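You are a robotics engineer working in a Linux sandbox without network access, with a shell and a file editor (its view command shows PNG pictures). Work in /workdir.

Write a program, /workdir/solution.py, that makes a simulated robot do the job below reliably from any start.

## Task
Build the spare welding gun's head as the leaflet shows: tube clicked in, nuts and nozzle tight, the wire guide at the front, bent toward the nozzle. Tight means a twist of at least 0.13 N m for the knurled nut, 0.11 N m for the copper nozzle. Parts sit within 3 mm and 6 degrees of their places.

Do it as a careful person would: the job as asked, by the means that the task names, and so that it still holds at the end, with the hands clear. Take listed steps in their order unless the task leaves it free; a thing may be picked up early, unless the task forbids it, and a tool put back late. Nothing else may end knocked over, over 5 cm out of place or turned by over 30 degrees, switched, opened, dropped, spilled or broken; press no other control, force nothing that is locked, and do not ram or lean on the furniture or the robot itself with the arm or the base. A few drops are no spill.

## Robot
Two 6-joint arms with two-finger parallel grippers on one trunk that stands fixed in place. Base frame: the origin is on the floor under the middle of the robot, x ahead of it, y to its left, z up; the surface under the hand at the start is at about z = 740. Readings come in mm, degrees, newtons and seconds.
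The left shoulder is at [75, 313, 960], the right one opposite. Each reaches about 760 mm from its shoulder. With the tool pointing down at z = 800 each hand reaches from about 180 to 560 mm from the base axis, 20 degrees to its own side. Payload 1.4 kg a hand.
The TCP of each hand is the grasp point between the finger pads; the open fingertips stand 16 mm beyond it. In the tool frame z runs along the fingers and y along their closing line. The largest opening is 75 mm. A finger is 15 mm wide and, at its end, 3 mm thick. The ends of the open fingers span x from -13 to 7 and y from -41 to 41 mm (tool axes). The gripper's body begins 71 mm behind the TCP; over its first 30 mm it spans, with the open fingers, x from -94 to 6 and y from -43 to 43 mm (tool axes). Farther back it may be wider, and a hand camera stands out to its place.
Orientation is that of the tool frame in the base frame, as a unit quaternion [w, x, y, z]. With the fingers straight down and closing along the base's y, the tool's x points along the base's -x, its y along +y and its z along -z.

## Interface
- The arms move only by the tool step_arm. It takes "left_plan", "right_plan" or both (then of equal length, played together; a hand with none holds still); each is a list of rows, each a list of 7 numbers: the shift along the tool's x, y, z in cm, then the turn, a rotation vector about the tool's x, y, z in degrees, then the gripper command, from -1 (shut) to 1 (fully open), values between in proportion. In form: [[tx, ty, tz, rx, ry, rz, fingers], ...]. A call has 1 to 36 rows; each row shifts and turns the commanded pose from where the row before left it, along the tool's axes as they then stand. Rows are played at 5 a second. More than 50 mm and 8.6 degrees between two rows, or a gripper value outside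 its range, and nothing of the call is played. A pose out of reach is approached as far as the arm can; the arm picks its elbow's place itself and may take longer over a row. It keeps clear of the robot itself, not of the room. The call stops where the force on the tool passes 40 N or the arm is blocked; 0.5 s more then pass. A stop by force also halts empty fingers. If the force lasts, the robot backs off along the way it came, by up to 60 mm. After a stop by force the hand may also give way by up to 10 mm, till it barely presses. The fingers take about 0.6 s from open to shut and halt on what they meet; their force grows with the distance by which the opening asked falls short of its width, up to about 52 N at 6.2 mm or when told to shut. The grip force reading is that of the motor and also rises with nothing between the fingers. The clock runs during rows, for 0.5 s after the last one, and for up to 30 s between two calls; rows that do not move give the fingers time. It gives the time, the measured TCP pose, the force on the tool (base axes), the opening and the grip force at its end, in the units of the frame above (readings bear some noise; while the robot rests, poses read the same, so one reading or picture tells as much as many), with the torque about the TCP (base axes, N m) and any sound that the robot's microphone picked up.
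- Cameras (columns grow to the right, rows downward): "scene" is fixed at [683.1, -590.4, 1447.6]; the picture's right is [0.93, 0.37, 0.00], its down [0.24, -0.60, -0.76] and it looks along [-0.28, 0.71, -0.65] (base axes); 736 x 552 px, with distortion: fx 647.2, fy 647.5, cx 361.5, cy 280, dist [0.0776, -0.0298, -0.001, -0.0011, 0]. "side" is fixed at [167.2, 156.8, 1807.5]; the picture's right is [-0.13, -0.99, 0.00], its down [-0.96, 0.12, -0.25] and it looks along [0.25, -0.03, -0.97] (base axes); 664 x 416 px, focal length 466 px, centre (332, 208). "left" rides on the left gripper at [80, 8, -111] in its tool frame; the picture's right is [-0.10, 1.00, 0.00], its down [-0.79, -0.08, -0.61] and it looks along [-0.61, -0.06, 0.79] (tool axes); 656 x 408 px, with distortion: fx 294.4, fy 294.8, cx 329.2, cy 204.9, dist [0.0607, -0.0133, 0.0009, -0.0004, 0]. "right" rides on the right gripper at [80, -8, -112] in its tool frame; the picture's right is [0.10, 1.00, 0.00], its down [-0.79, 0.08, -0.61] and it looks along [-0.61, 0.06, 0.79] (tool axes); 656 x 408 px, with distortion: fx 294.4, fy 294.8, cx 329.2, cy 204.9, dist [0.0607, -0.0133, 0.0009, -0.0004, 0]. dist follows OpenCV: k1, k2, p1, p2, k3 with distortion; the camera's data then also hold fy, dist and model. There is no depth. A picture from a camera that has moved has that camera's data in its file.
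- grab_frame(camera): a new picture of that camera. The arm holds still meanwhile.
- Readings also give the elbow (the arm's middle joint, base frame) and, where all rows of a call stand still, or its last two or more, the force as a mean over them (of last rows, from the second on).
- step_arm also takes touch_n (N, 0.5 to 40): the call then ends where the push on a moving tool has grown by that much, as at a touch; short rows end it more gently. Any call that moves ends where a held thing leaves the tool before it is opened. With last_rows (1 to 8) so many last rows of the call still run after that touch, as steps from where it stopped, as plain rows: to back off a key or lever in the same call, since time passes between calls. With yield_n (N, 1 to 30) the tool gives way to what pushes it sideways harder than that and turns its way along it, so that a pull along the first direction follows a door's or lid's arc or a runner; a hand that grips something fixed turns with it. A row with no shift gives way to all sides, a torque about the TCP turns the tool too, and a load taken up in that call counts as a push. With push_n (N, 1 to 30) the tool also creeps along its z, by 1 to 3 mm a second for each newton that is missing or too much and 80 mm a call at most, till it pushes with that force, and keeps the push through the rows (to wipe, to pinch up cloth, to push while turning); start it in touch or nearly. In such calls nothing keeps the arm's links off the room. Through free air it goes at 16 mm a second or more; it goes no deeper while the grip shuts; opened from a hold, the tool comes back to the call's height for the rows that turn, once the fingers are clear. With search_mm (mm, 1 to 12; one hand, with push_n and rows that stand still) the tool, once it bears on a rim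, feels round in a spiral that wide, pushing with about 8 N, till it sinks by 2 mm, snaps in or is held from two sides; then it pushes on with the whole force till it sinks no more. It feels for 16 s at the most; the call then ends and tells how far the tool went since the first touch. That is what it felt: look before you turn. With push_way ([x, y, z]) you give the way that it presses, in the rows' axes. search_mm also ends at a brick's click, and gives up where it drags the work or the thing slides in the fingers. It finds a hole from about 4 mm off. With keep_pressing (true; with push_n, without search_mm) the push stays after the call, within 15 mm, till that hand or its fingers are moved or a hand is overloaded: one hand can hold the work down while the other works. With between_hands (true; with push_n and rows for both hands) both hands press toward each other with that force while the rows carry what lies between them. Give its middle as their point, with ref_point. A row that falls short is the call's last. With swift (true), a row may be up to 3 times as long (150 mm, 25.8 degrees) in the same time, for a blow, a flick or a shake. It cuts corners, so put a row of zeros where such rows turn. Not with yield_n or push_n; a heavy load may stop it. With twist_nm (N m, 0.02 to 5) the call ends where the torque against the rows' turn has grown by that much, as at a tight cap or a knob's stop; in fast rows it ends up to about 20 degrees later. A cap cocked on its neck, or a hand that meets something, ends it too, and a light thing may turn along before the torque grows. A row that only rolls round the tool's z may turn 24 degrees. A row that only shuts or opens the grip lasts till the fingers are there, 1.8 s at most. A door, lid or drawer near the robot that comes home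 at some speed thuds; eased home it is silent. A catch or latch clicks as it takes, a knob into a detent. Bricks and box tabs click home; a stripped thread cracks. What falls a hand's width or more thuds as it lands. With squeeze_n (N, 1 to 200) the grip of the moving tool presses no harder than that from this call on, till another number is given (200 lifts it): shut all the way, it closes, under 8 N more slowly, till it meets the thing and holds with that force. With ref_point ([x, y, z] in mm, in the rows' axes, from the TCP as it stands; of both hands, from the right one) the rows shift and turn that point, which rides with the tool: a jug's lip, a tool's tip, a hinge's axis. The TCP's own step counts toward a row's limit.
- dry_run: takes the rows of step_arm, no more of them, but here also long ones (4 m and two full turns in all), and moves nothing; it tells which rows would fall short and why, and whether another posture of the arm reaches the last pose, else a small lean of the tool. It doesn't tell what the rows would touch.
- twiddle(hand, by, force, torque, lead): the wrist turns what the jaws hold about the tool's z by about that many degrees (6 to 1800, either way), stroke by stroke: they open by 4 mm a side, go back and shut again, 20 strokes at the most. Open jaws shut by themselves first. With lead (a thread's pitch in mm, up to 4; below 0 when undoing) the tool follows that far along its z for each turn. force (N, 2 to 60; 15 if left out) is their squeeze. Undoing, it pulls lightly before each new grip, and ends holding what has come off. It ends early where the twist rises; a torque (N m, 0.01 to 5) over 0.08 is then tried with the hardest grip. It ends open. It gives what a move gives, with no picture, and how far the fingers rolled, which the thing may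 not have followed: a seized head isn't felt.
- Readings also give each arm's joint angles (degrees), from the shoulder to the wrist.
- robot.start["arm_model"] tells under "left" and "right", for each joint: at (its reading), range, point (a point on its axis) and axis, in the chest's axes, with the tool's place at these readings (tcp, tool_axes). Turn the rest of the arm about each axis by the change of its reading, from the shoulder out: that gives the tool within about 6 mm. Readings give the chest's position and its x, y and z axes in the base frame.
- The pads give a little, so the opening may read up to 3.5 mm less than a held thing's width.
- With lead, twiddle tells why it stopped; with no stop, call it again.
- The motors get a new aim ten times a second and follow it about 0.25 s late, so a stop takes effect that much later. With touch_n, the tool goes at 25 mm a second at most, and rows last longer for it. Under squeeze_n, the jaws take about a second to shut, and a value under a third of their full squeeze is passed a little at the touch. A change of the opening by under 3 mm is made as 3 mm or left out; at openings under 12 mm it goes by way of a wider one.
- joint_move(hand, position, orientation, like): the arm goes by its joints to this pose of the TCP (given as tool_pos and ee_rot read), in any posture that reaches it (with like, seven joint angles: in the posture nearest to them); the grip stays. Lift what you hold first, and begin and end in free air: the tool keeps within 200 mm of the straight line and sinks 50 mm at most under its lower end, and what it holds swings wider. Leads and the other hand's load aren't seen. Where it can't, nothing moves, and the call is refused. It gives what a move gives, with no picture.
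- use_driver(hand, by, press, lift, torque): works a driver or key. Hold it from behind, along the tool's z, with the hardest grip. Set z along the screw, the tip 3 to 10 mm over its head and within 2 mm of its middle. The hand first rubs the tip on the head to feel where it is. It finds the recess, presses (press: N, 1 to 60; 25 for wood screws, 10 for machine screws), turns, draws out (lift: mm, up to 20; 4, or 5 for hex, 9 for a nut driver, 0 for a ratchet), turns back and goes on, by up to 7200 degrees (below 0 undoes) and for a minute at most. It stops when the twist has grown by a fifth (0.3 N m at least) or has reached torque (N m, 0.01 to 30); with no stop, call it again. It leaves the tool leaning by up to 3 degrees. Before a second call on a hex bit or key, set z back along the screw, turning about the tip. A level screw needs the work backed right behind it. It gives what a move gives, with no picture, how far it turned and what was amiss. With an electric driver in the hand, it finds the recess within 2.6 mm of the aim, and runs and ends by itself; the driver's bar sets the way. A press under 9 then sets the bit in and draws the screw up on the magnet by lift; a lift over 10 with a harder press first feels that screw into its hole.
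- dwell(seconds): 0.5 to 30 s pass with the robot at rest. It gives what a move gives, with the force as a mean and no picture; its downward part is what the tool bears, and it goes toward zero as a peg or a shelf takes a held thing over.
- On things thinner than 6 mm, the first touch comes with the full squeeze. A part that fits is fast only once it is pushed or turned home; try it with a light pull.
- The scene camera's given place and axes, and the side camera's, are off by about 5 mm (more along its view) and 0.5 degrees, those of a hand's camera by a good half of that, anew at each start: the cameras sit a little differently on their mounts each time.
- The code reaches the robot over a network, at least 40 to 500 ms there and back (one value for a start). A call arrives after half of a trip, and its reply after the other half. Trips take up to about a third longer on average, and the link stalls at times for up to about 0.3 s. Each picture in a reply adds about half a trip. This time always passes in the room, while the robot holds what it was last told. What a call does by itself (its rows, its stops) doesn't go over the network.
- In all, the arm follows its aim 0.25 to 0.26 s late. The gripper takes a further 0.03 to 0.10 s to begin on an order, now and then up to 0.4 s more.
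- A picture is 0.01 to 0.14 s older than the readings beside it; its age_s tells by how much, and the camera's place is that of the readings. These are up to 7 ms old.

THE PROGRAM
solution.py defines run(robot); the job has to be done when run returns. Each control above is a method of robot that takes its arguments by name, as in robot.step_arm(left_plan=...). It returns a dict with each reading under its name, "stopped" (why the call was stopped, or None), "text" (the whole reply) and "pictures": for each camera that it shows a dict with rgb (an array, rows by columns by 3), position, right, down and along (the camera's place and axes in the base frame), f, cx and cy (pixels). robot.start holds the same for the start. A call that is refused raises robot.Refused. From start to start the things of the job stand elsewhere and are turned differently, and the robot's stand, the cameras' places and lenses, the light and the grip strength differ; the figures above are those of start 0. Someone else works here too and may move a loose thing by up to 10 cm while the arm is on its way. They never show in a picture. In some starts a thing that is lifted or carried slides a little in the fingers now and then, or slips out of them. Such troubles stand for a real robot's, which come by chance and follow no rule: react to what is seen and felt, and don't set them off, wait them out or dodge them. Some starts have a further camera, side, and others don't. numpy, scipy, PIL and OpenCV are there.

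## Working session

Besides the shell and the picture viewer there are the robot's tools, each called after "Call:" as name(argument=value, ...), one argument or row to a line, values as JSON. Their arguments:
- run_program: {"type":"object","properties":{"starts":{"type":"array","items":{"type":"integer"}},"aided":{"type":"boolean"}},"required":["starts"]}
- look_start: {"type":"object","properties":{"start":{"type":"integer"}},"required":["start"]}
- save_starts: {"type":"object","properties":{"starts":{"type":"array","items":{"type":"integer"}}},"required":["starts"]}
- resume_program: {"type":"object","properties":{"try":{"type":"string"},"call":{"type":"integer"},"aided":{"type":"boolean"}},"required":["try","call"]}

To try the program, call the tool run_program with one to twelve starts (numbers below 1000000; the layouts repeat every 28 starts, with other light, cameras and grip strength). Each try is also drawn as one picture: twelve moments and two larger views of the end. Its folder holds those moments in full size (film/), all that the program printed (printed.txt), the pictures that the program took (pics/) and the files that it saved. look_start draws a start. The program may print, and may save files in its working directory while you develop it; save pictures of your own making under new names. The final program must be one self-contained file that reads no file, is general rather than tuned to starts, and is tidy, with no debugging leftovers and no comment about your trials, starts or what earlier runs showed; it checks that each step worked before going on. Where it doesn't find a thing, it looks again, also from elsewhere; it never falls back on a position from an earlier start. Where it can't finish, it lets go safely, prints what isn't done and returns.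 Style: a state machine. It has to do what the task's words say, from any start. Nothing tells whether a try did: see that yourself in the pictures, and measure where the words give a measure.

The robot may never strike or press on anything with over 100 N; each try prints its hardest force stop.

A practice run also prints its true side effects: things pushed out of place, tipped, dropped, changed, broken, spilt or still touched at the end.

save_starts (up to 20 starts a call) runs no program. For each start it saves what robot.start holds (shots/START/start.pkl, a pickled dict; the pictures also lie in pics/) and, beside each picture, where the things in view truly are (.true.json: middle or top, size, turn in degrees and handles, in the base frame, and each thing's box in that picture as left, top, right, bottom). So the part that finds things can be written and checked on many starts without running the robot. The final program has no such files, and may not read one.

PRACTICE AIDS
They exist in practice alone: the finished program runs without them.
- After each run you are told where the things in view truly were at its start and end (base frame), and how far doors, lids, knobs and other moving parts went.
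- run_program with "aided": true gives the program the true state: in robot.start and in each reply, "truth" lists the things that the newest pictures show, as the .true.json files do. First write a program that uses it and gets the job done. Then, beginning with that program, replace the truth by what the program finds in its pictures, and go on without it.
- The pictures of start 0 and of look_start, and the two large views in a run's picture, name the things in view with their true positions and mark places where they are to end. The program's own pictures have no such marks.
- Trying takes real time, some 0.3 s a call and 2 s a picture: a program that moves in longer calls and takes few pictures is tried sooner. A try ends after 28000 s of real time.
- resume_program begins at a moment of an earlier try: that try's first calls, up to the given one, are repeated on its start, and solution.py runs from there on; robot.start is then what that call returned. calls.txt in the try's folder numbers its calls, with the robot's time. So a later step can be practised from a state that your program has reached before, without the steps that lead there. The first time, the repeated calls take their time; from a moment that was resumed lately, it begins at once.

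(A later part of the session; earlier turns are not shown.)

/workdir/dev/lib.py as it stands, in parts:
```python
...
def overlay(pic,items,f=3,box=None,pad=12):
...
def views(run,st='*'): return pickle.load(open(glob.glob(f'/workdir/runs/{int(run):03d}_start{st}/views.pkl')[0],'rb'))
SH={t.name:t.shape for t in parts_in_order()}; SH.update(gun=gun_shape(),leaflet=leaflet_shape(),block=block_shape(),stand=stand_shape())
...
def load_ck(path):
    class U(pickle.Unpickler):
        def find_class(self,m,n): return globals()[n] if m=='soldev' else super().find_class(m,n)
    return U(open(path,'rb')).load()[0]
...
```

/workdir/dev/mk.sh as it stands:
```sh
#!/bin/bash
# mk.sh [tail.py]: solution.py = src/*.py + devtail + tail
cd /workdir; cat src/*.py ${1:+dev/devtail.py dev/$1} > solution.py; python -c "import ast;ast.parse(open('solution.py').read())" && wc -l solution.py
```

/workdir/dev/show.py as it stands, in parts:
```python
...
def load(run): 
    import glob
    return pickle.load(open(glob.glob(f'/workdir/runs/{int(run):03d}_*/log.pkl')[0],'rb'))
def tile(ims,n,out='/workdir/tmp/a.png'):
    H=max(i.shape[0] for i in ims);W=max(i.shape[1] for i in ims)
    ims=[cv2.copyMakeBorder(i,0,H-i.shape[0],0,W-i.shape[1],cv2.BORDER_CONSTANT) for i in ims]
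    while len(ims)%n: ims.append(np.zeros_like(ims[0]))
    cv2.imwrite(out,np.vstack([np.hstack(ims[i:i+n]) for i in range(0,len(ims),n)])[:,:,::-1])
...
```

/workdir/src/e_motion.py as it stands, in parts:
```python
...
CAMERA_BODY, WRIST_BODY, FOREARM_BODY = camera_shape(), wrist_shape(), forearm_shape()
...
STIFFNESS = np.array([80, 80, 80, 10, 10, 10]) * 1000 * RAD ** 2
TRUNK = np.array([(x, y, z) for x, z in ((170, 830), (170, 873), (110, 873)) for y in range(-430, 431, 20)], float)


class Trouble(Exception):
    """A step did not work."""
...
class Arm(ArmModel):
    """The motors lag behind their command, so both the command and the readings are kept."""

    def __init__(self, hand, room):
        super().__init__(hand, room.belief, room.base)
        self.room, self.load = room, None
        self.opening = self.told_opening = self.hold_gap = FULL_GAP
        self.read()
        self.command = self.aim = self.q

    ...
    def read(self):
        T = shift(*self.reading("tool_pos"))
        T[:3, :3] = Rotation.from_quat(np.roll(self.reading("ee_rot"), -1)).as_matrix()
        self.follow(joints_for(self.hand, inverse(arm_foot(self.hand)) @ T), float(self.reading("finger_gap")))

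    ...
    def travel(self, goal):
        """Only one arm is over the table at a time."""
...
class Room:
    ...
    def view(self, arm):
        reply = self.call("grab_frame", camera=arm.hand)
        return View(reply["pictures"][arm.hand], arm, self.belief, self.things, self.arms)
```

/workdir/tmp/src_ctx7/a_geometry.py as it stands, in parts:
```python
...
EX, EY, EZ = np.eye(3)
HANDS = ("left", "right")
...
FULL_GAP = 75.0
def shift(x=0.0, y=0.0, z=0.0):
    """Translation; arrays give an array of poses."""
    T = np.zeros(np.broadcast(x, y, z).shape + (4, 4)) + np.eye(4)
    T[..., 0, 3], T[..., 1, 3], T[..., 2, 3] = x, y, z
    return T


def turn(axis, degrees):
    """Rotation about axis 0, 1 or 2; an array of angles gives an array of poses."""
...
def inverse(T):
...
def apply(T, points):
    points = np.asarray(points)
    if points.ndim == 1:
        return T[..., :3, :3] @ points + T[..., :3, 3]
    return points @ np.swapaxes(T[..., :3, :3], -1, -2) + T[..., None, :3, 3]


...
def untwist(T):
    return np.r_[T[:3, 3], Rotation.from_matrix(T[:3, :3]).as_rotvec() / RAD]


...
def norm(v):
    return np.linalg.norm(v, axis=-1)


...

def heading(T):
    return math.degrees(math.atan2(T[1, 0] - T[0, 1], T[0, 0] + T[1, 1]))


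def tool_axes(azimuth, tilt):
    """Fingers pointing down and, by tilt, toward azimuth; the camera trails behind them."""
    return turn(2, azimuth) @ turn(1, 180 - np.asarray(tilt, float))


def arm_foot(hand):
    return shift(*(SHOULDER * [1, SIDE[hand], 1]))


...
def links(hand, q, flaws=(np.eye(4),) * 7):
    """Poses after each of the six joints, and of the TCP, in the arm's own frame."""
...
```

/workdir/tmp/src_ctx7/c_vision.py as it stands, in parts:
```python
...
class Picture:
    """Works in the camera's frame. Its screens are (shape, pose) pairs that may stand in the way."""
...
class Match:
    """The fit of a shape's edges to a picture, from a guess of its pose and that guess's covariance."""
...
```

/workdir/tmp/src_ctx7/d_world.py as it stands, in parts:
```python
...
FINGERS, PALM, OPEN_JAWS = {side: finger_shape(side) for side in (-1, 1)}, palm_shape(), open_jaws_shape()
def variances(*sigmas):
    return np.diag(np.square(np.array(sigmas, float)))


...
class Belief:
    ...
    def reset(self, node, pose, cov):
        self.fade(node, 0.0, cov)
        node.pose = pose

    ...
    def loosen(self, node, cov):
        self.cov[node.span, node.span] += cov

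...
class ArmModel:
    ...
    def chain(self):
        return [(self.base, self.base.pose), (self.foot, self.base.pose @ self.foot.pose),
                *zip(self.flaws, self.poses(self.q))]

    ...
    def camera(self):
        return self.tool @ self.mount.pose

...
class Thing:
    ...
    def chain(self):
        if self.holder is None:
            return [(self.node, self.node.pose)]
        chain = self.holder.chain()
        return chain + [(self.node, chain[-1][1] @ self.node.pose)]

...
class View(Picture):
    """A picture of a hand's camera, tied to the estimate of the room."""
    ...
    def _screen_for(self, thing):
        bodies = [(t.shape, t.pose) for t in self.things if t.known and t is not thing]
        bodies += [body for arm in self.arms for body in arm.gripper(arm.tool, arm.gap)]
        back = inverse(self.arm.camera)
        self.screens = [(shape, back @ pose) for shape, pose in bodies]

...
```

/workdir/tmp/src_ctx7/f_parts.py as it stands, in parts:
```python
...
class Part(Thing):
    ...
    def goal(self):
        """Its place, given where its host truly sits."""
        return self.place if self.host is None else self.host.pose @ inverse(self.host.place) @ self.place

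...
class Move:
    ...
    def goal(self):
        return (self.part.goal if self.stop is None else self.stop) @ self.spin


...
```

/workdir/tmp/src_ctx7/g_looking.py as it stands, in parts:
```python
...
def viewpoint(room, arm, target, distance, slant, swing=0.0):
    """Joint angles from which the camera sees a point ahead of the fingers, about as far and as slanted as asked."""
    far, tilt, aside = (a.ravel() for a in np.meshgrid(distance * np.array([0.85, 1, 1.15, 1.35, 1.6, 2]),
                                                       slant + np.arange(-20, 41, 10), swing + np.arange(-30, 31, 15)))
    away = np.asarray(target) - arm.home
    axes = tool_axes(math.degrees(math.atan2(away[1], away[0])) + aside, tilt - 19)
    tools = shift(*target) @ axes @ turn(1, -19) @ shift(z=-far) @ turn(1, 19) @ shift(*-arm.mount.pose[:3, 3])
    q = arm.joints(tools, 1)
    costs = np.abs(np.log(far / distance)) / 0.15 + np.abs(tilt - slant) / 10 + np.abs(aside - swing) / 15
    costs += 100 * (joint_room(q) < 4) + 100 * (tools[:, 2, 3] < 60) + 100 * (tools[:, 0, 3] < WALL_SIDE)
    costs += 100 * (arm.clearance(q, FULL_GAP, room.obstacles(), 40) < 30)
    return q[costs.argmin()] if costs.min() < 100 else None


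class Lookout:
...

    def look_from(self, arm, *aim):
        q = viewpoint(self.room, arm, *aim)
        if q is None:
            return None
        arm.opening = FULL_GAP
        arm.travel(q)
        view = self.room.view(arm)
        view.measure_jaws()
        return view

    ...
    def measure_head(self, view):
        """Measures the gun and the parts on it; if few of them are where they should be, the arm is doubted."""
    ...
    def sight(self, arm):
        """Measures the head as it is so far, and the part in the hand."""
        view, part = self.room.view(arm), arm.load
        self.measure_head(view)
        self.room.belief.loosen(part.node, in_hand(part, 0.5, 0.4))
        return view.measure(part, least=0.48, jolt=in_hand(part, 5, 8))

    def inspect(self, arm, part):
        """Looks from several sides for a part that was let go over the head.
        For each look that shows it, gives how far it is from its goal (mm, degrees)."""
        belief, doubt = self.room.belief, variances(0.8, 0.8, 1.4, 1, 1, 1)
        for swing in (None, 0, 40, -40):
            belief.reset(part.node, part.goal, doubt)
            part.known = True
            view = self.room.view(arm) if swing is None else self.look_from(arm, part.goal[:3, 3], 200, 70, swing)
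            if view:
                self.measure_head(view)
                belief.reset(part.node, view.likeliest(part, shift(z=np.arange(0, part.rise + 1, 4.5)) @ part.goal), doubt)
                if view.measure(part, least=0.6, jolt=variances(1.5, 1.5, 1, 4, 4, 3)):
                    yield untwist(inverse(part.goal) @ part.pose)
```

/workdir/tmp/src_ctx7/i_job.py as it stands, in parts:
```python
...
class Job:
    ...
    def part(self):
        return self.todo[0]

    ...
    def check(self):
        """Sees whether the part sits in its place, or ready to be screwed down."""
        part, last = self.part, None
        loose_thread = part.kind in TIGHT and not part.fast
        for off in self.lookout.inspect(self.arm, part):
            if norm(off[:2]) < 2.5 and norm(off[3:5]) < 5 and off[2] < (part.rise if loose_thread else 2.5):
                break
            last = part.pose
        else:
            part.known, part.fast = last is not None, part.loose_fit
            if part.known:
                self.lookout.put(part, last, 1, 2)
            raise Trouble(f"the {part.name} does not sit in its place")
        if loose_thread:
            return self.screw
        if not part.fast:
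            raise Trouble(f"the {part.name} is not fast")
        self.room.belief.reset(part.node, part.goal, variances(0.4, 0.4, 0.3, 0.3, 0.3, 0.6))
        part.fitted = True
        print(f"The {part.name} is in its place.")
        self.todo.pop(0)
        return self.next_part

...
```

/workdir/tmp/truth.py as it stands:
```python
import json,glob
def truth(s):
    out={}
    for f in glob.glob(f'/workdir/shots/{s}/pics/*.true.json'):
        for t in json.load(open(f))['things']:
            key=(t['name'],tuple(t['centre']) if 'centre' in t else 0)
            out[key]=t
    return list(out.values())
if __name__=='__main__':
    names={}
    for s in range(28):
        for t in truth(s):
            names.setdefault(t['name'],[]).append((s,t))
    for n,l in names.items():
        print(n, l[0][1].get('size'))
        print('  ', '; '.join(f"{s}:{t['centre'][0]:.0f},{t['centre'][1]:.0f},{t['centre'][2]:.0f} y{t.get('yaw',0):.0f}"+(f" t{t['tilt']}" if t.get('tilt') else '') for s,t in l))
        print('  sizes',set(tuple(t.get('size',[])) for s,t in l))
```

Call:
resume_program(
  try="037_start0",
  call=291,
  aided=true,
)

```text
start 0: the program ran to its end; ended at 499 s after 48 calls; force stops 0; side effects: none; picture: runs/041_start0/film.png
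truly, at the start (base frame, mm): collimator lens middle [354.0, 302.0, 746.0], turned 110.0 degrees; focus lens middle [538.0, 261.0, 746.0], turned 149.0 degrees; seal frame middle [503.0, 400.0, 744.0], turned 180.0 degrees; cover glass middle [614.0, 359.0, 746.0], turned 39.0 degrees; front plate middle [368.0, 173.0, 752.0], turned -41.0 degrees; guide arm middle [563.0, 161.0, 746.0], turned 60.0 degrees; wire guide middle [561.0, -182.0, 800.0], turned -90.0 degrees; knurled nut middle [448.0, 187.0, 750.0], turned -75.0 degrees; knurled nut middle [378.0, 87.0, 750.0], turned 177.0 degrees; scale tube middle [483.0, -182.0, 783.0], turned -90.0 degrees; copper nozzle middle [397.0, -244.0, 749.0], turned 171.0 degrees; blue work t-shirt middle [496.0, -558.0, 777.0], its own corners (two of the hem, then the upper outer ends) [[398.0, -598.0, 742.0], [491.0, -525.0, 743.0], [405.0, -445.0, 741.0], [448.0, -615.0, 741.0]], the middle of its top edge [603.0, -456.0, 742.0], 14% lying open
truly, at the end (base frame, mm): collimator lens middle [498.0, 68.0, 828.0], turned -90.0 degrees; focus lens middle [498.0, 68.0, 840.0], turned 90.0 degrees; seal frame middle [498.0, 68.0, 850.0], turned 90.0 degrees; cover glass middle [498.0, 68.0, 861.0], turned -90.0 degrees; front plate middle [497.0, 68.0, 879.0], turned -90.0 degrees; guide arm middle [481.0, 68.0, 885.0], turned -90.0 degrees; wire guide middle [469.0, 68.0, 925.0], turned -90.0 degrees; knurled nut middle [448.0, 187.0, 750.0], turned -75.0 degrees; knurled nut middle [378.0, 87.0, 750.0], turned 177.0 degrees; scale tube middle [497.0, 68.0, 909.0], turned -135.0 degrees; copper nozzle middle [397.0, -244.0, 749.0], turned 171.0 degrees; gun leaflet middle [785.0, 16.0, 873.0], turned -83.0 degrees
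land[0.7 0.6 8.7] | [483.0, 67.0, 885.0] yaw -90.0 tilt 0 z [879.0, 891.0] | [472.0, 67.0, 934.0] yaw -91.0 tilt 2 z [882.0, 986.0]
in[-0.2 0.4 -0.3] | [483.0, 67.0, 885.0] yaw -89.0 tilt 1 z [879.0, 891.0] | [471.0, 66.0, 925.0] yaw -91.0 tilt 1 z [873.0, 977.0]
creep[-0.9 1.5 7.7] | [483.0, 68.0, 885.0] yaw -92.0 tilt 0 z [879.0, 891.0] | [472.0, 68.0, 932.0] yaw -91.0 tilt 1 z [880.0, 984.0]
drawn[-3.3 -4.0 4.9] | [481.0, 68.0, 885.0] yaw -90.0 tilt 0 z [879.0, 891.0] | [470.0, 67.0, 929.0] yaw -91.0 tilt 2 z [877.0, 982.0]
creep[-2.9 -4.2 5.3] | [481.0, 68.0, 885.0] yaw -90.0 tilt 1 z [879.0, 892.0] | [470.0, 67.0, 930.0] yaw -91.0 tilt 2 z [878.0, 982.0]
creep[-3.0 -4.0 4.6] | [481.0, 68.0, 885.0] yaw -90.0 tilt 0 z [879.0, 891.0] | [470.0, 67.0, 929.0] yaw -91.0 tilt 2 z [877.0, 981.0]
creep[-2.9 -4.1 1.6] | [481.0, 68.0, 885.0] yaw -90.0 tilt 0 z [879.0, 891.0] | [470.0, 67.0, 926.0] yaw -91.0 tilt 2 z [874.0, 979.0]
creep[-3.1 -3.9 -0.1] | [481.0, 68.0, 885.0] yaw -90.0 tilt 0 z [879.0, 891.0] | [470.0, 67.0, 925.0] yaw -91.0 tilt 2 z [872.0, 977.0]
eased[-1.3 -2.5 1.0] | [481.0, 68.0, 885.0] yaw -90.0 tilt 0 z [879.0, 891.0] | [470.0, 67.0, 926.0] yaw -91.0 tilt 2 z [874.0, 978.0]
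end: calls 331 t=489.7 real=86 todo 1
away | [481.0, 68.0, 885.0] yaw -90.0 tilt 0 z [879.0, 891.0] | [469.0, 68.0, 925.0] yaw -90.0 tilt 0 z [873.0, 977.0]
```

```bash
cd /workdir; cat > dev/g4.py <<'E'
from lib import *
import copy
ims=[]
for run in (40,41):
    V=views(run)[-4:]
    for i,v in enumerate(V):
        job=load_ck(glob.glob(f'/workdir/runs/0{run}_start0/ck_a.pkl')[0]); room=job.room; L=job.lookout; part=job.part
        room.readings.update(v['readings']); [a.read() for a in room.arms]
        arm=room.arms[HANDS.index(v['hand'])]; view=View(v['data'],arm,room.belief,room.things,room.arms)
        doubt=variances(0.8,0.8,1.4,1,1,1); room.belief.reset(part.node,part.goal,doubt); part.known=True
        L.measure_head(view); view._screen_for(part)
        back,spread=inverse(arm.camera),view.spread(part.chain())[1]; out=[]
        for t in (0,4,8):
            P=shift(0,-20,139)@turn(0,t)@shift(0,20,-139)@part.goal
            m=Match(view,part.shape,back@P,spread); d=untwist(inverse(part.goal)@arm.camera@m.pose)
            out.append(f"{t}: q{m.quality:.2f} n{m.samples} {d.round(1)}")
        sp=spread+variances(0,0,0,4,0,0); m=Match(view,part.shape,back@part.goal,sp); d=untwist(inverse(part.goal)@arm.camera@m.pose)
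        print(run,i,' | '.join(out),f'|| loose q{m.quality:.2f} {d.round(1)}', 'sig %.1f'%np.sqrt(np.linalg.inv(m.firmness/(1+m.samples/20)+np.linalg.inv(sp))[3,3]))
        ims.append(overlay(view,[(part.shape,m.pose),(job.lookout.parts[-3].shape,back@job.lookout.parts[-3].pose)],330))
tile(ims,4)
E
cd dev; python g4.py
```

```text
40 0 0: q0.78 n93 [ 0.5 -0.9 -2.1  2.1 -1.4 -2.4] | 4: q0.83 n93 [ 0.3  2.2 -2.3  6.4 -1.1 -2.3] | 8: q0.83 n87 [ 0.1  2.6 -2.3  7.  -0.9 -2. ] || loose q0.83 [ 0.3  2.2 -2.3  6.5 -1.1 -2.4] sig 0.8
40 1 0: q0.84 n124 [-0.7  1.1 -0.6  4.3 -1.8  1.4] | 4: q0.85 n123 [-1.3  1.6 -0.8  4.8 -1.3  1.7] | 8: q0.85 n121 [-1.   1.6 -0.8  5.1 -1.3  1.3] || loose q0.85 [-1.3  1.6 -0.8  4.8 -1.2  1.8] sig 0.7
40 2 0: q0.84 n94 [ 0.3  0.8 -2.   6.3 -2.   1.7] | 4: q0.84 n94 [ 0.   1.  -2.1  6.4 -1.4  1.6] | 8: q0.85 n94 [-0.1  1.1 -2.1  6.6 -1.2  1. ] || loose q0.84 [-0.   0.9 -2.1  6.5 -1.3  1.3] sig 0.3
40 3 0: q0.81 n94 [ 0.1 -0.5 -1.5  2.9 -0.8 -0.1] | 4: q0.81 n94 [-0.1  0.5 -1.9  4.5 -0.6  0.1] | 8: q0.84 n100 [ 0.1 -0.3 -1.4  7.  -0.4  0.1] || loose q0.81 [-0.1  0.7 -2.   4.9 -0.5  0.1] sig 0.9
41 0 0: q0.83 n94 [ 0.1 -0.  -0.5 -1.3 -0.4  1.2] | 4: q0.82 n88 [-0.   2.6 -1.   2.4 -0.2  1.2] | 8: q0.77 n88 [ 0.2  1.4 -0.6  6.5 -0.1  1. ] || loose q0.83 [ 0.2 -0.3 -0.4 -1.6 -0.4  1.2] sig 1.1
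41 1 0: q0.85 n128 [-0.2 -0.3 -0.2 -1.4 -1.6  1.1] | 4: q0.85 n132 [-0.3 -0.  -0.3 -1.1 -1.5  0.7] | 8: q0.85 n125 [-0.5  0.2 -0.5 -0.7 -1.2  0.6] || loose q0.85 [-0.1 -0.4 -0.2 -1.6 -1.7  1.1] sig 0.7
41 2 0: q0.84 n107 [ 0.3 -0.4 -0.6  0.2 -1.   1. ] | 4: q0.85 n95 [ 0.2 -0.3 -0.6  0.3 -1.   0.5] | 8: q0.85 n94 [ 0.  -0.2 -0.7  0.3 -0.9  0.2] || loose q0.84 [ 0.2 -0.4 -0.6  0.1 -1.1  1. ] sig 0.3
41 3 0: q0.78 n93 [ 0.1  1.2 -0.7  0.2 -0.5  0.2] | 4: q0.78 n93 [ 0.2  0.6 -0.1  2.8 -0.3 -0.2] | 8: q0.79 n93 [ 0.1  1.2 -0.2  3.3 -0.2 -0. ] || loose q0.77 [ 0.   1.3 -0.7  0.3 -0.4  0.2] sig 0.9
```

View /workdir/tmp/a.png

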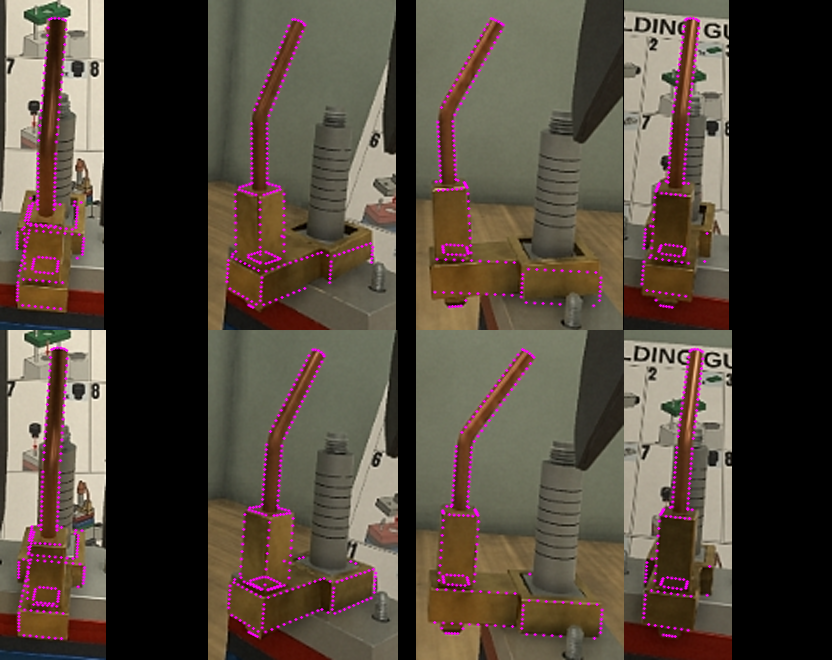

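```bash
cd /workdir; python - <<'E'
def sub(f,a,b):
    s=open(f).read(); assert s.count(a)==1,(f,a,s.count(a)); open(f,'w').write(s.replace(a,b))
G='src/g_looking.py'
sub(G,'''        belief, doubt = self.room.belief, variances(0.8, 0.8, 1.4, 1, 1, 1)
        for swing in (None, 0, 40, -40):
''','''        belief, doubt = self.room.belief, variances(0.8, 0.8, 1.4, 1, 1, 1)
        sideways = (90 - azimuth_of(part.goal[:3, 3] - arm.home)) % 180 - 90
        for swing in np.array([0.8, 1, 0.6]) * sideways if part.kind == "wire" else (None, 0, 40, -40):
''')
sub(G,'''        """Looks from several sides for a part that was let go over the head.
''','''        """Looks from several sides for a part that was let go over the head; the wire guide's lean shows in profile.
''')
sub(G,'''    away = np.asarray(target) - arm.home
    axes = tool_axes(math.degrees(math.atan2(away[1], away[0])) + aside, tilt - 19)''','''    axes = tool_axes(azimuth_of(target - arm.home) + aside, tilt - 19)''')
sub(G,'''        view, part = self.room.view(arm), arm.load
        self.measure_head(view)
''','''        view, part = self.room.view(arm), arm.load
        if part.host:
            self.room.belief.loosen(part.host.node, variances(0.2, 0.2, 0, 0, 0, 0.6))
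        self.measure_head(view)
''')
sub('src/a_geometry.py','''def heading(T):''','''def azimuth_of(v):
    return math.degrees(math.atan2(v[1], v[0]))


def heading(T):''')
sub('src/i_job.py','norm(off[3:5]) < 5','norm(off[3:5]) < 4.5')
sub('src/i_job.py','variances(0.4, 0.4, 0.3, 0.3, 0.3, 0.6)','variances(0.4, 0.4, 0.3, 0.3, 0.3, 1.0)')
E
cat runs/037_start4/trace.txt | cut -c1-250 | head -30; cat > dev/g5.py <<'E'
from lib import *
L=pickle.load(open('/workdir/runs/037_start4/log.pkl','rb'))
for l in L:
    if 'body' in l['text']:
        print(l['call'],l['q'][0],l['cmd'][0]); print(l['text'][:900]); q=l['q'][0]
        P=[arm_foot('left')@p for p in links('left',q)]
        print([p[:3,3].round() for p in P]); print('cam',apply(P[-1],(80,8,-111)), 'wrist',apply(P[3],WRIST_BODY.corners).round()); break
E
cd dev; python g5.py
```

```text
[0] t=0 SURVEY collimator lens
   [19] !! ed as far as the arm can: row 6 (row 6: the arm would meet the robot's body; short by 10.0 mm and 6.0 degrees)
   [21] !! hed as far as the arm can: row 2 (row 2: the arm would meet the robot's body; short by 9.0 mm and 6.0 degrees)
[22] TROUBLE the left arm did not get to its goal
[22] t=39 RECOVER collimator lens
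[22] t=39 SURVEY collimator lens
   [41] !! ed as far as the arm can: row 6 (row 6: the arm would meet the robot's body; short by 10.0 mm and 6.0 degrees)
   [43] !! hed as far as the arm can: row 1 (row 1: the arm would meet the robot's body; short by 3.0 mm and 3.0 degrees)
[44] TROUBLE the left arm did not get to its goal
[44] t=77 RECOVER collimator lens
[44] t=77 SURVEY collimator lens
   [63] !! hed as far as the arm can: row 6 (row 6: the arm would meet the robot's body; short by 9.0 mm and 6.0 degrees)
   [65] !! hed as far as the arm can: row 1 (row 1: the arm would meet the robot's body; short by 4.0 mm and 3.0 degrees)
[66] TROUBLE the left arm did not get to its goal
[66] t=114 GIVE_UP collimator lens
[66] t=114 FINISH collimator lens
19 [ -3.28 -40.95 151.02  30.43  85.11 -11.64] [-25.59 -15.61 131.14  43.98  59.98 -54.64]
t: 36.9
left_tool_pos: [277.3, 307.1, 918.7]
left_ee_rot: [0.34, 0.083, 0.937, 0.004]
left_wrist_force: [1.5, 0.7, 2.1]
left_moment: [-0.02, 0.04, -0.04]
left_finger_gap: 75.1
left_finger_force: 0.0
left_joint angles: [-3.2, -41.0, 0.0, 151.0, 30.4, 85.2, -11.5]
left_elbow: [-93.2, 291.0, 1159.1]
left hand out of reach, approached as far as the arm can: row 6 (row 6: the arm would meet the robot's body; short by 10.0 mm and 6.0 degrees)
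right_tool_pos: [322.7, -393.8, 1053.8]
right_ee_rot: [0.232, 0.17, 0.957, -0.041]
right_wrist_force: [1.4, 0.3, 1.1]
right_moment: [0.01, -0.03, -0.05]
right_finger_gap: 75.1
right_finger_force: 0.0
right_joint angles: [-19.6, -12.0, 0.0, 99.8, 64.9, 90.3, 0.5]
right_elbow: [27.1, -288.0, 1218.0]
left joints allow a turn about the tool's z of: [110.0, 0.0]
chest position: [-0.1, -0.1, 960.1]
chest axes: [[1.0, 0.0, 0.0], [0.0, 1.0, 0.0], [0.0, 0.0, 1.0]]
[array([ 60., 300., 960.]), array([ 80., 301., 960.]), array([ -93.,  291., 1159.]), array([ 158.,  306., 1132.]), array([ 205.,  308., 1075.]), array([ 205.,  308., 1075.]), array([277., 307., 919.])]
cam [147.35 333.07 953.66] wrist [[ 263.  280. 1166.]
 [ 307.  282. 1113.]
 [ 260.  343. 1166.]
 [ 303.  346. 1113.]
 [ 160.  274. 1080.]
 [ 203.  276. 1028.]
 [ 156.  338. 1080.]
 [ 200.  340. 1028.]]
```

```bash
cd /workdir; python - <<'E'
def sub(f,a,b):
    s=open(f).read(); assert s.count(a)==1,(f,a,s.count(a)); open(f,'w').write(s.replace(a,b))
sub('src/e_motion.py','''TRUNK = np.array([(x, y, z) for x, z in ((170, 830), (170, 873), (110, 873)) for y in range(-430, 431, 20)], float)
''','''TRUNK = np.array([(x, y, z) for x, z in ((170, 830), (170, 873), (110, 873)) for y in range(-430, 431, 20)]
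                 + [(*apply(arm_foot(hand) @ turn(2, a), 70 * EX)[:2], z)
                    for hand in HANDS for a in range(-90, 91, 18) for z in range(890, 1000, 25)])
''')
sub('src/g_looking.py','''    def look_from(self, arm, *aim):
        q = viewpoint(self.room, arm, *aim)
        if q is None:
            return None
        arm.opening = FULL_GAP
        arm.travel(q)
''','''    def look_from(self, arm, *aim):
        """A picture from a viewpoint, or None if the arm can't get there."""
        arm.opening = FULL_GAP
        try:
            arm.travel(viewpoint(self.room, arm, *aim))
        except Trouble:
            return None
''')
sub('src/g_looking.py','''    return q[costs.argmin()] if costs.min() < 100 else None
''','''    if costs.min() >= 100:
        raise Trouble("no such viewpoint is in reach")
    return q[costs.argmin()]
''')
E
cat dev/mock.py; sed -i 's/^DEV/#DEV/' /dev/null; dev/mk.sh full.py
```

```text
exec(open('/workdir/dev/lib.py').read())
os.chdir('/workdir/tmp'); exec(open('/workdir/dev/devtail.py').read().replace("open('trace.txt','w')","open(f'trace{sys.argv[1]}.txt','w')").replace('_register()\n\n','\n'))
def checkpoint(*a): pass
def dump(): pass
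class Mock:
    class Refused(Exception): pass
    def __init__(s,st):
        s.start=start(st); s.r={k:v for k,v in s.start.items() if k!='pictures'}; s.T={}; s.t=0; s.turned=0
        for h in HANDS:
            T=shift(*s.r[h+'_tool_pos']); T[:3,:3]=Rotation.from_quat(np.roll(s.r[h+'_ee_rot'],-1)).as_matrix(); s.T[h]=T
    def joint_move(s,**kw): return dict(s.r)
    def step_arm(s,**kw):
        h='left' if 'left_plan' in kw else 'right'; rows=np.array(kw[h+'_plan']); T=s.T[h]; stop=None; text=''; job=s.job
        assert 1<=len(rows)<=36 and (norm(rows[:,:3])<=5).all() and (norm(rows[:,3:6])<=8.6).all(), rows
        if 'twist_nm' in kw:
            s.turned+=1
            if s.turned>2: rows=rows[:1]; stop='the torque grew'
        elif not job.todo or job.part.kind not in TIGHT or job.arm.load: s.turned=0
        for r in rows: T=T@twist(r[:6]*[10,10,10,1,1,1])
        s.T[h]=T; s.t+=len(rows)*.2+.9; gap=(rows[-1,6]+1)/2*75
        if gap<1: gap=(job.move.width if s.state!='screw' else 20)-1
        s.r.update({h+'_tool_pos':T[:3,3],h+'_ee_rot':np.roll(Rotation.from_matrix(T[:3,:3]).as_quat(),1),h+'_finger_gap':gap,'t':s.t,'stopped':stop,'text':text})
        return dict(s.r)
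Room.view=lambda self,arm: DEV['views'].append(dict(fits=[]))
Lookout.refresh=lambda self,v: self.parts
Lookout.measure_head=lambda self,v: None
Lookout.sight=lambda self,arm: True
def _insp(self,arm,part): part.node.pose=part.goal; yield np.zeros(6)
Lookout.inspect=_insp
Fitting.note=lambda *a: None
Arm.press=lambda self,p,f: True

for st in map(int,sys.argv[1:]):
    m=Mock(st); job=m.job=true_job(st,m); say('=====',st)
    def until(job,name): m.state=name; return False
    import io,contextlib
    b=io.StringIO()
    with contextlib.redirect_stdout(b): drive(job,job.next_part,until)
    print(st,[l for l in b.getvalue().split('\n') if l and 'is in its place' not in l],flush=True)
2130 solution.pysed: couldn't edit /dev/null: not a regular file
```

```bash
cd /workdir; echo "DEV['most']=3
def run(robot):
    job=Job(robot); drive(job,job.survey)" > dev/full.py; dev/mk.sh full.py; (OMP_NUM_THREADS=1 nice python dev/mock.py $(seq 0 27) > tmp/mock.out 2>&1 &) ; sleep 100; cat tmp/mock.out
```

```text
2131 solution.py
0 ['end: calls 264 t=545.4000000000011 real=43 todo 0']
1 ['end: calls 513 t=492.5000000000013 real=77 todo 0']
```

Call:
run_program(
  starts=[4,22,7,1],
  aided=true,
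)

```text
start 4: the program ran to its end; ended at 136 s after 75 calls; force stops 0; side effects: none; picture: runs/042_start4/film.png
truly, at the start (base frame, mm): collimator lens middle [347.0, 443.0, 746.0], turned 79.0 degrees; focus lens middle [199.0, 435.0, 746.0], turned -129.0 degrees; seal frame middle [490.0, 395.0, 744.0], turned 157.0 degrees; cover glass middle [195.0, 580.0, 746.0], turned 153.0 degrees; front plate middle [576.0, 309.0, 752.0], turned 152.0 degrees; guide arm middle [439.0, 125.0, 746.0], turned 139.0 degrees; wire guide middle [632.0, 162.0, 800.0], turned -45.0 degrees; knurled nut middle [230.0, 296.0, 750.0], turned -50.0 degrees; knurled nut middle [321.0, 257.0, 750.0], turned 81.0 degrees; scale tube middle [576.0, 107.0, 783.0], turned -45.0 degrees; copper nozzle middle [579.0, 29.0, 758.0], turned -36.0 degrees; gun leaflet middle [625.0, 516.0, 873.0], turned -47.0 degrees
truly, at the end (base frame, mm): collimator lens middle [411.0, 294.0, 828.0], turned -45.0 degrees; focus lens middle [199.0, 435.0, 746.0], turned -129.0 degrees; seal frame middle [490.0, 395.0, 744.0], turned 157.0 degrees; cover glass middle [195.0, 580.0, 746.0], turned 153.0 degrees; front plate middle [576.0, 309.0, 752.0], turned 152.0 degrees; guide arm middle [439.0, 125.0, 746.0], turned 139.0 degrees; wire guide middle [632.0, 162.0, 800.0], turned -45.0 degrees; knurled nut middle [230.0, 296.0, 750.0], turned -50.0 degrees; knurled nut middle [321.0, 257.0, 750.0], turned 81.0 degrees; scale tube middle [576.0, 107.0, 783.0], turned -45.0 degrees; copper nozzle middle [579.0, 29.0, 758.0], turned -36.0 degrees; gun leaflet middle [625.0, 516.0, 873.0], turned -47.0 degrees
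The collimator lens is in its place.
[51] Trouble in approach: the focus lens is not where it was.
[60] Trouble in approach: the focus lens is not where it was.
[67] Trouble in approach: the focus lens is not where it was.
[74] Trouble in approach: the focus lens is not where it was.
Not done: focus lens.
Not done: seal frame.
Not done: cover glass.
Not done: front plate.
Not done: knurled nut.
Not done: knurled nut.
Not done: scale tube.
Not done: guide arm.
Not done: copper nozzle.
Not done: wire guide.
end: calls 75 t=136.0 real=144 todo 10

start 22: the program ran to its end; ended at 150 s after 98 calls; force stops 0; side effects: none; picture: runs/042_start22/film.png
truly, at the start (base frame, mm): collimator lens middle [618.0, 471.0, 746.0], turned -141.0 degrees; focus lens middle [664.0, 334.0, 746.0], turned 78.0 degrees; seal frame middle [335.0, 247.0, 744.0], turned 14.0 degrees; cover glass middle [361.0, 415.0, 746.0], turned -114.0 degrees; front plate middle [528.0, 355.0, 752.0], turned 96.0 degrees; guide arm middle [530.0, -16.0, 746.0], turned 168.0 degrees; wire guide middle [561.0, -132.0, 800.0], turned -90.0 degrees; knurled nut middle [299.0, 55.0, 750.0], turned 110.0 degrees; knurled nut middle [452.0, 214.0, 750.0], turned -50.0 degrees; scale tube middle [483.0, -132.0, 783.0], turned -90.0 degrees; copper nozzle middle [428.0, -109.0, 758.0], turned -85.0 degrees; blue work t-shirt middle [496.0, -508.0, 777.0], its own corners (two of the hem, then the upper outer ends) [[398.0, -548.0, 742.0], [491.0, -475.0, 743.0], [405.0, -395.0, 741.0], [448.0, -565.0, 741.0]], the middle of its top edge [603.0, -406.0, 742.0], 14% lying open
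truly, at the end (base frame, mm): collimator lens middle [498.0, 118.0, 828.0], turned 90.0 degrees; focus lens middle [672.0, 333.0, 746.0], turned 85.0 degrees; seal frame middle [335.0, 247.0, 744.0], turned 14.0 degrees; cover glass middle [361.0, 415.0, 746.0], turned -114.0 degrees; front plate middle [528.0, 355.0, 752.0], turned 96.0 degrees; guide arm middle [530.0, -16.0, 746.0], turned 168.0 degrees; wire guide middle [561.0, -132.0, 800.0], turned -90.0 degrees; knurled nut middle [299.0, 55.0, 750.0], turned 110.0 degrees; knurled nut middle [452.0, 214.0, 750.0], turned -50.0 degrees; scale tube middle [483.0, -132.0, 783.0], turned -90.0 degrees; copper nozzle middle [428.0, -109.0, 758.0], turned -85.0 degrees; blue work t-shirt middle [496.0, -508.0, 777.0], its own corners (two of the hem, then the upper outer ends) [[398.0, -548.0, 742.0], [491.0, -475.0, 743.0], [405.0, -395.0, 741.0], [448.0, -565.0, 741.0]], the middle of its top edge [603.0, -406.0, 742.0], 14% lying open
The collimator lens is in its place.
[67] Trouble in take: something is in the way of the left hand.
[77] Trouble in take: something is in the way of the left hand.
[87] Trouble in take: something is in the way of the left hand.
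[97] Trouble in take: something is in the way of the left hand.
Not done: focus lens.
Not done: seal frame.
Not done: cover glass.
Not done: front plate.
Not done: knurled nut.
Not done: knurled nut.
Not done: scale tube.
Not done: guide arm.
Not done: copper nozzle.
Not done: wire guide.
end: calls 98 t=149.7 real=160 todo 10

start 7: the program ran to its end; ended at 1591 s after 646 calls; force stops 0; side effects: none; picture: runs/042_start7/film.png
truly, at the start (base frame, mm): collimator lens middle [615.0, 180.0, 746.0], turned -116.0 degrees; focus lens middle [342.0, 289.0, 746.0], turned -87.0 degrees; seal frame middle [390.0, 138.0, 744.0], turned 148.0 degrees; cover glass middle [430.0, 304.0, 746.0], turned -2.0 degrees; front plate middle [513.0, 165.0, 752.0], turned 0.0 degrees; guide arm middle [561.0, -68.0, 746.0], turned -108.0 degrees; wire guide middle [561.0, -232.0, 800.0], turned -90.0 degrees; knurled nut middle [319.0, 46.0, 750.0], turned 136.0 degrees; knurled nut middle [400.0, 68.0, 750.0], turned 78.0 degrees; scale tube middle [483.0, -232.0, 783.0], turned -90.0 degrees; copper nozzle middle [296.0, -119.0, 749.0], turned 54.0 degrees
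truly, at the end (base frame, mm): collimator lens middle [498.0, 18.0, 828.0], turned 90.0 degrees; focus lens middle [498.0, 17.0, 840.0], turned -90.0 degrees; seal frame middle [498.0, 17.0, 850.0], turned 90.0 degrees; cover glass middle [498.0, 17.0, 861.0], turned -90.0 degrees; front plate middle [498.0, 18.0, 879.0], turned -90.0 degrees; guide arm middle [482.0, 17.0, 885.0], turned -90.0 degrees; wire guide middle [470.0, 17.0, 925.0], turned -90.0 degrees; knurled nut middle [498.0, 44.0, 889.0], turned 158.0 degrees; knurled nut middle [498.0, -8.0, 889.0], turned 74.0 degrees; scale tube middle [498.0, 18.0, 908.0], turned -151.0 degrees; copper nozzle middle [498.0, 18.0, 954.0], turned 179.0 degrees; blue work t-shirt middle [496.0, -609.0, 777.0], its own corners (two of the hem, then the upper outer ends) [[397.0, -649.0, 742.0], [490.0, -575.0, 743.0], [405.0, -495.0, 741.0], [448.0, -665.0, 741.0]], the middle of its top edge [603.0, -506.0, 742.0], 14% lying open
[38] Trouble in take: the collimator lens slipped out of the fingers.
The collimator lens is in its place.
The focus lens is in its place.
The seal frame is in its place.
The cover glass is in its place.
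The front plate is in its place.
The knurled nut is in its place.
The knurled nut is in its place.
The scale tube is in its place.
[443] Trouble in approach: the guide arm is not where it was.
The guide arm is in its place.
The copper nozzle is in its place.
The wire guide is in its place.
end: calls 646 t=1590.8 real=2502 todo 0

start 1: the program ran to its end; ended at 115 s after 73 calls; force stops 0; side effects: none; picture: runs/042_start1/film.png
truly, at the start (base frame, mm): collimator lens middle [435.0, 195.0, 746.0], turned -94.0 degrees; focus lens middle [666.0, -38.0, 746.0], turned 112.0 degrees; seal frame middle [532.0, 402.0, 744.0], turned -131.0 degrees; cover glass middle [629.0, 257.0, 746.0], turned 87.0 degrees; front plate middle [543.0, 229.0, 752.0], turned -6.0 degrees; guide arm middle [512.0, -112.0, 746.0], turned -154.0 degrees; wire guide middle [611.0, -232.0, 800.0], turned -90.0 degrees; knurled nut middle [450.0, 61.0, 750.0], turned -111.0 degrees; knurled nut middle [446.0, -146.0, 750.0], turned -128.0 degrees; scale tube middle [533.0, -232.0, 783.0], turned -90.0 degrees; copper nozzle middle [409.0, -197.0, 758.0], turned -119.0 degrees; blue work t-shirt middle [546.0, -609.0, 777.0], its own corners (two of the hem, then the upper outer ends) [[447.0, -649.0, 742.0], [540.0, -575.0, 743.0], [455.0, -495.0, 741.0], [498.0, -665.0, 741.0]], the middle of its top edge [653.0, -506.0, 742.0], 14% lying open
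truly, at the end (base frame, mm): collimator lens middle [548.0, 17.0, 828.0], turned -90.0 degrees; focus lens middle [666.0, -38.0, 746.0], turned 112.0 degrees; seal frame middle [532.0, 402.0, 744.0], turned -131.0 degrees; cover glass middle [629.0, 257.0, 746.0], turned 87.0 degrees; front plate middle [543.0, 229.0, 752.0], turned -6.0 degrees; guide arm middle [512.0, -112.0, 746.0], turned -154.0 degrees; wire guide middle [611.0, -232.0, 800.0], turned -90.0 degrees; knurled nut middle [450.0, 61.0, 750.0], turned -111.0 degrees; knurled nut middle [446.0, -146.0, 750.0], turned -128.0 degrees; scale tube middle [533.0, -232.0, 783.0], turned -90.0 degrees; copper nozzle middle [409.0, -197.0, 758.0], turned -119.0 degrees; blue work t-shirt middle [546.0, -609.0, 777.0], its own corners (two of the hem, then the upper outer ends) [[447.0, -649.0, 742.0], [540.0, -575.0, 743.0], [455.0, -495.0, 741.0], [498.0, -665.0, 741.0]], the middle of its top edge [653.0, -506.0, 742.0], 14% lying open
The collimator lens is in its place.
[63] Trouble in plan: neither hand can take the focus lens.
[66] Trouble in plan: neither hand can take the focus lens.
[69] Trouble in plan: neither hand can take the focus lens.
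[72] Trouble in plan: neither hand can take the focus lens.
Not done: focus lens.
Not done: seal frame.
Not done: cover glass.
Not done: front plate.
Not done: knurled nut.
Not done: knurled nut.
Not done: scale tube.
Not done: guide arm.
Not done: copper nozzle.
Not done: wire guide.
end: calls 73 t=114.6 real=126 todo 10
```

```bash
cd /workdir; cat tmp/mock.out; for s in 4 22 1; do echo == $s; sed -n '/checkpoint 1 /,$p' runs/042_start$s/trace.txt | cut -c1-240 | head -24; done
```

```text
0 ['end: calls 264 t=545.4000000000011 real=43 todo 0']
1 ['end: calls 513 t=492.5000000000013 real=77 todo 0']
2 ['[522] Trouble in fit: no clear way for the left arm.', 'end: calls 778 t=530.6000000000015 real=111 todo 0']
3 ['end: calls 1027 t=503.1000000000015 real=147 todo 0']
4 ['end: calls 1273 t=502.8000000000014 real=190 todo 0']
5 ['end: calls 1521 t=504.0000000000016 real=228 todo 0']
6 ['end: calls 1773 t=511.40000000000157 real=266 todo 0']
7 ['end: calls 2037 t=529.0000000000015 real=317 todo 0']
8 ['end: calls 2286 t=509.90000000000146 real=349 todo 0']
9 ['end: calls 2533 t=499.50000000000153 real=386 todo 0']
10 ['end: calls 2797 t=538.2000000000014 real=438 todo 0']
11 ['end: calls 3061 t=531.2000000000014 real=473 todo 0']
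12 ['end: calls 3310 t=504.50000000000153 real=517 todo 0']
13 ['end: calls 3561 t=508.50000000000153 real=556 todo 0']
14 ['end: calls 3809 t=498.00000000000153 real=601 todo 0']
15 ['end: calls 4071 t=529.6000000000015 real=648 todo 0']
16 ['end: calls 4333 t=527.2000000000016 real=697 todo 0']
17 ['end: calls 4597 t=529.6000000000015 real=757 todo 0']
18 ['end: calls 4861 t=534.6000000000016 real=816 todo 0']
19 ['end: calls 5114 t=505.1000000000015 real=860 todo 0']
20 ['end: calls 5362 t=502.80000000000155 real=901 todo 0']
21 ['end: calls 5613 t=524.3000000000014 real=941 todo 0']
22 ['end: calls 5875 t=536.0000000000015 real=1003 todo 0']
23 ['end: calls 6126 t=505.5000000000015 real=1052 todo 0']
24 ['end: calls 6374 t=509.40000000000146 real=1091 todo 0']
25 ['end: calls 6621 t=497.9000000000015 real=1121 todo 0']
26 ['end: calls 6871 t=512.6000000000016 real=1173 todo 0']
27 ['end: calls 7120 t=506.9000000000015 real=1214 todo 0']
== 4
== checkpoint 1 call 49 t=84.4 real=95
[49] t=84 NEXT_PART focus lens
[49] t=84 PLAN focus lens
  left width 40 open 58 skew 0.0 tilt 0->0 tcp [-2.0 0.0 22.0] FIT at [-249.5 -49.9 -0.1] lean 0
[49] t=84 APPROACH focus lens
[51] TROUBLE the focus lens is not where it was
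[51] t=90 RECOVER focus lens
[54] t=95 PLAN focus lens
[54] t=95 FIND focus lens
[58] t=102 PLAN focus lens
  left width 40 open 58 skew 0.0 tilt 0->0 tcp [-2.0 0.0 22.0] FIT at [-249.3 -49.5 -0.2] lean 0
[58] t=102 APPROACH focus lens
[60] TROUBLE the focus lens is not where it was
[60] t=107 RECOVER focus lens
[63] t=112 PLAN focus lens
[63] t=112 FIND focus lens
[65] t=116 PLAN focus lens
  left width 40 open 58 skew 0.0 tilt 0->0 tcp [-2.0 0.0 22.0] FIT at [-249.5 -49.9 -0.2] lean 0
[65] t=116 APPROACH focus lens
[67] TROUBLE the focus lens is not where it was
[67] t=120 RECOVER focus lens
[70] t=125 PLAN focus lens
[70] t=125 FIND focus lens
[72] t=129 PLAN focus lens
== 22
== checkpoint 1 call 59 t=97.3 real=108
[59] t=97 NEXT_PART focus lens
[59] t=97 PLAN focus lens
  left width 72 open 75 skew 0.0 tilt 30->30 tcp [-0.0 -9.7 19.3] FIT at [-215.8 166.1 -0.2] lean 0
[59] t=97 APPROACH focus lens
   v20 focu q0.88 c0.82 n137
[61] t=103 TAKE focus lens
[67] TROUBLE something is in the way of the left hand
[67] t=110 RECOVER focus lens
[70] t=114 PLAN focus lens
  left width 72 open 75 skew 0.0 tilt 30->30 tcp [-0.0 -9.7 19.3] FIT at [-215.9 166.1 -0.2] lean 0
[70] t=114 APPROACH focus lens
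   v21 focu q0.88 c0.82 n137
[72] t=116 TAKE focus lens
[77] TROUBLE something is in the way of the left hand
[77] t=122 RECOVER focus lens
[80] t=126 PLAN focus lens
  left width 72 open 75 skew 0.0 tilt 30->30 tcp [-0.0 -9.7 19.3] FIT at [-216.0 166.2 -0.2] lean 0
[80] t=126 APPROACH focus lens
   v22 focu q0.87 c0.82 n137
[82] t=127 TAKE focus lens
[87] TROUBLE something is in the way of the left hand
[87] t=134 RECOVER focus lens
[90] t=138 PLAN focus lens
== 1
== checkpoint 1 call 63 t=96.1 real=112
[63] t=96 NEXT_PART focus lens
[63] t=96 PLAN focus lens
[63] TROUBLE neither hand can take the focus lens
[63] t=96 RECOVER focus lens
[66] t=101 PLAN focus lens
[66] TROUBLE neither hand can take the focus lens
[66] t=101 RECOVER focus lens
[69] t=106 PLAN focus lens
[69] TROUBLE neither hand can take the focus lens
[69] t=106 RECOVER focus lens
[72] t=110 PLAN focus lens
[72] TROUBLE neither hand can take the focus lens
[72] t=110 GIVE_UP focus lens
[72] t=110 FINISH focus lens
```

```bash
cd /workdir; cat > dev/g5.py <<'E'
from lib import *
V=views(42,4); print([(i,v['call']) for i,v in enumerate(V)][-12:])
i=[i for i,v in enumerate(V) if v['call']==51][0]
for f in V[i]['fits']: print(f[0],f[2:7],f[7])
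W=views(42,22); j=20
ims=[]
for v in (V[i],W[j]):
    p=Picture(v['data']); ims.append(overlay(p,[(SH[f[0]],f[1]) for f in v['fits']] or [(OPEN_JAWS,shift(z=-500))],1.0,box=(0,0,656,408)))
tile(ims,2)
L=pickle.load(open('/workdir/runs/042_start22/log.pkl','rb'))
job=load_ck('/workdir/runs/042_start22/ck_1.pkl'); part=job.part; print(part.pose)
for l in L[59:68]:
    T=inverse(part.pose)@l['tool'][0]; print(l['call'],l['name'],T[:3,3],l['q'][0],l['cmd'][0]-l['q'][0],[x for x in l['text'].split('\n') if 'left_wrist' in x or 'left_finger_gap' in x])
job=load_ck('/workdir/runs/042_start1/ck_1.pkl'); part=job.part; print(part.pose,inverse(job.room.base.pose)@part.pose, job.lookout.leaflet.pose, inverse(job.room.base.pose)@job.lookout.leaflet.pose)
print([t for t in truth(1) if 'leaf' in t['name']])
E
cd dev; python g5.py
```

```text
[(12, 28), (13, 37), (14, 39), (15, 49), (16, 51), (17, 56), (18, 58), (19, 60), (20, 65), (21, 67), (22, 72), (23, 74)]
gun (np.True_, np.float64(0.8426593619065201), np.float64(0.8498207750202997), 0, 65) [-0.35 -0.32 -2.4  -0.32  0.2  -0.07]
focus lens (np.False_, np.float64(0.326532041076948), np.float64(0.33459882487917114), 0, 133) [-0.27  0.2   0.9   0.21 -0.16  0.39]
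seal frame (np.True_, np.float64(0.8596653685696132), np.float64(0.9542201525455842), 0, 151) [-0.77 -0.04 -0.18  0.01  0.19  0.02]
cover glass (np.True_, np.float64(0.887300653656762), np.float64(0.8682953194043269), 0, 33) [-0.53  0.01  0.89  0.19  0.14 -0.01]
[[   0.98    0.21    0.   -215.85]
 [  -0.21    0.98   -0.    166.11]
 [  -0.      0.      1.     -0.17]
 [   0.      0.      0.      1.  ]]
60 step_arm [ -1.09 -29.39  58.86] [ -5.72  59.98  58.18  31.24  80.8  -16.58] [ 19.83 -20.45  16.88  23.98 -21.36 -57.91] ['left_wrist_force: [1.3, -0.2, 0.6]', 'left_finger_gap: 75.0']
61 grab_frame [ -1.09 -29.39  58.86] [ -5.72  59.98  58.18  31.24  80.8  -16.58] [ 0.05  0.63 -0.25  0.11 -0.11  0.2 ] []
62 step_arm [ -0.36 -27.15  40.8 ] [ -5.66  62.95  56.31  30.9   80.67 -16.4 ] [-0.02 -2.34  1.62  0.45  0.02  0.03] ['left_wrist_force: [-1.5, -0.2, 0.8]', 'left_finger_gap: 75.0']
63 step_arm [ -0.97 -16.77  34.71] [ -5.38  66.14  51.57  31.94  80.78 -16.36] [-0.1  -2.3   3.22 -0.34 -0.16  0.18] ['left_wrist_force: [-6.7, -0.6, 0.1]', 'left_finger_gap: 75.0']
64 step_arm [ -0.54 -16.89  34.22] [ -5.34  66.1   51.76  31.77  80.8  -16.32] [ 0.14  0.58 -0.79  0.53 -0.08  0.35] ['left_wrist_force: [2.3, 0.4, 0.7]', 'left_finger_gap: 75.0']
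65 step_arm [  0.09 -14.92  28.84] [ -5.28  67.33  50.57  31.83  80.77 -15.67] [ 0.1  -0.84  0.86  0.33 -0.05 -0.18] ['left_wrist_force: [-4.8, -0.3, 1.9]', 'left_finger_gap: 75.0']
66 step_arm [-0.07 -9.05 28.65] [ -5.14  68.78  47.86  32.65  80.64 -15.95] [ 0.08 -0.55  1.72 -0.25  0.12  0.32] ['left_wrist_force: [-4.9, 0.5, 1.2]', 'left_finger_gap: 75.0']
67 step_arm [-0.43 -6.42 28.02] [ -5.11  69.66  46.27  33.22  80.68 -15.79] [ 0.17  0.21  1.35 -0.44  0.18 -0.09] ['left_wrist_force: [-6.3, -0.3, 3.3]', 'left_finger_gap: 75.0']
68 joint_move [-0.23 -5.96 28.91] [ -5.11  69.72  45.95  33.47  80.55 -15.77] [ 0.23  1.4   0.93 -0.8   0.51 -0.09] ['left_wrist_force: [-10.4, -1.0, 1.3]', 'left_finger_gap: 75.0']
[[  0.93  -0.37   0.    56.37]
 [  0.37   0.93  -0.   118.26]
 [  0.     0.     1.    -0.16]
 [  0.     0.     0.     1.  ]] [[  0.36   0.93  -0.   682.85]
 [ -0.93   0.36  -0.   -44.11]
 [  0.     0.     1.   739.29]
 [  0.     0.     0.     1.  ]] [[  1.     0.02   0.    32.06]
 [ -0.02   1.     0.   234.98]
 [  0.     0.     1.     0.  ]
 [  0.     0.     0.     1.  ]] [[ -0.03   1.     0.   799.75]
 [ -1.    -0.03   0.   -20.7 ]
 [  0.    -0.     1.   739.38]
 [  0.     0.     0.     1.  ]]
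[]
```

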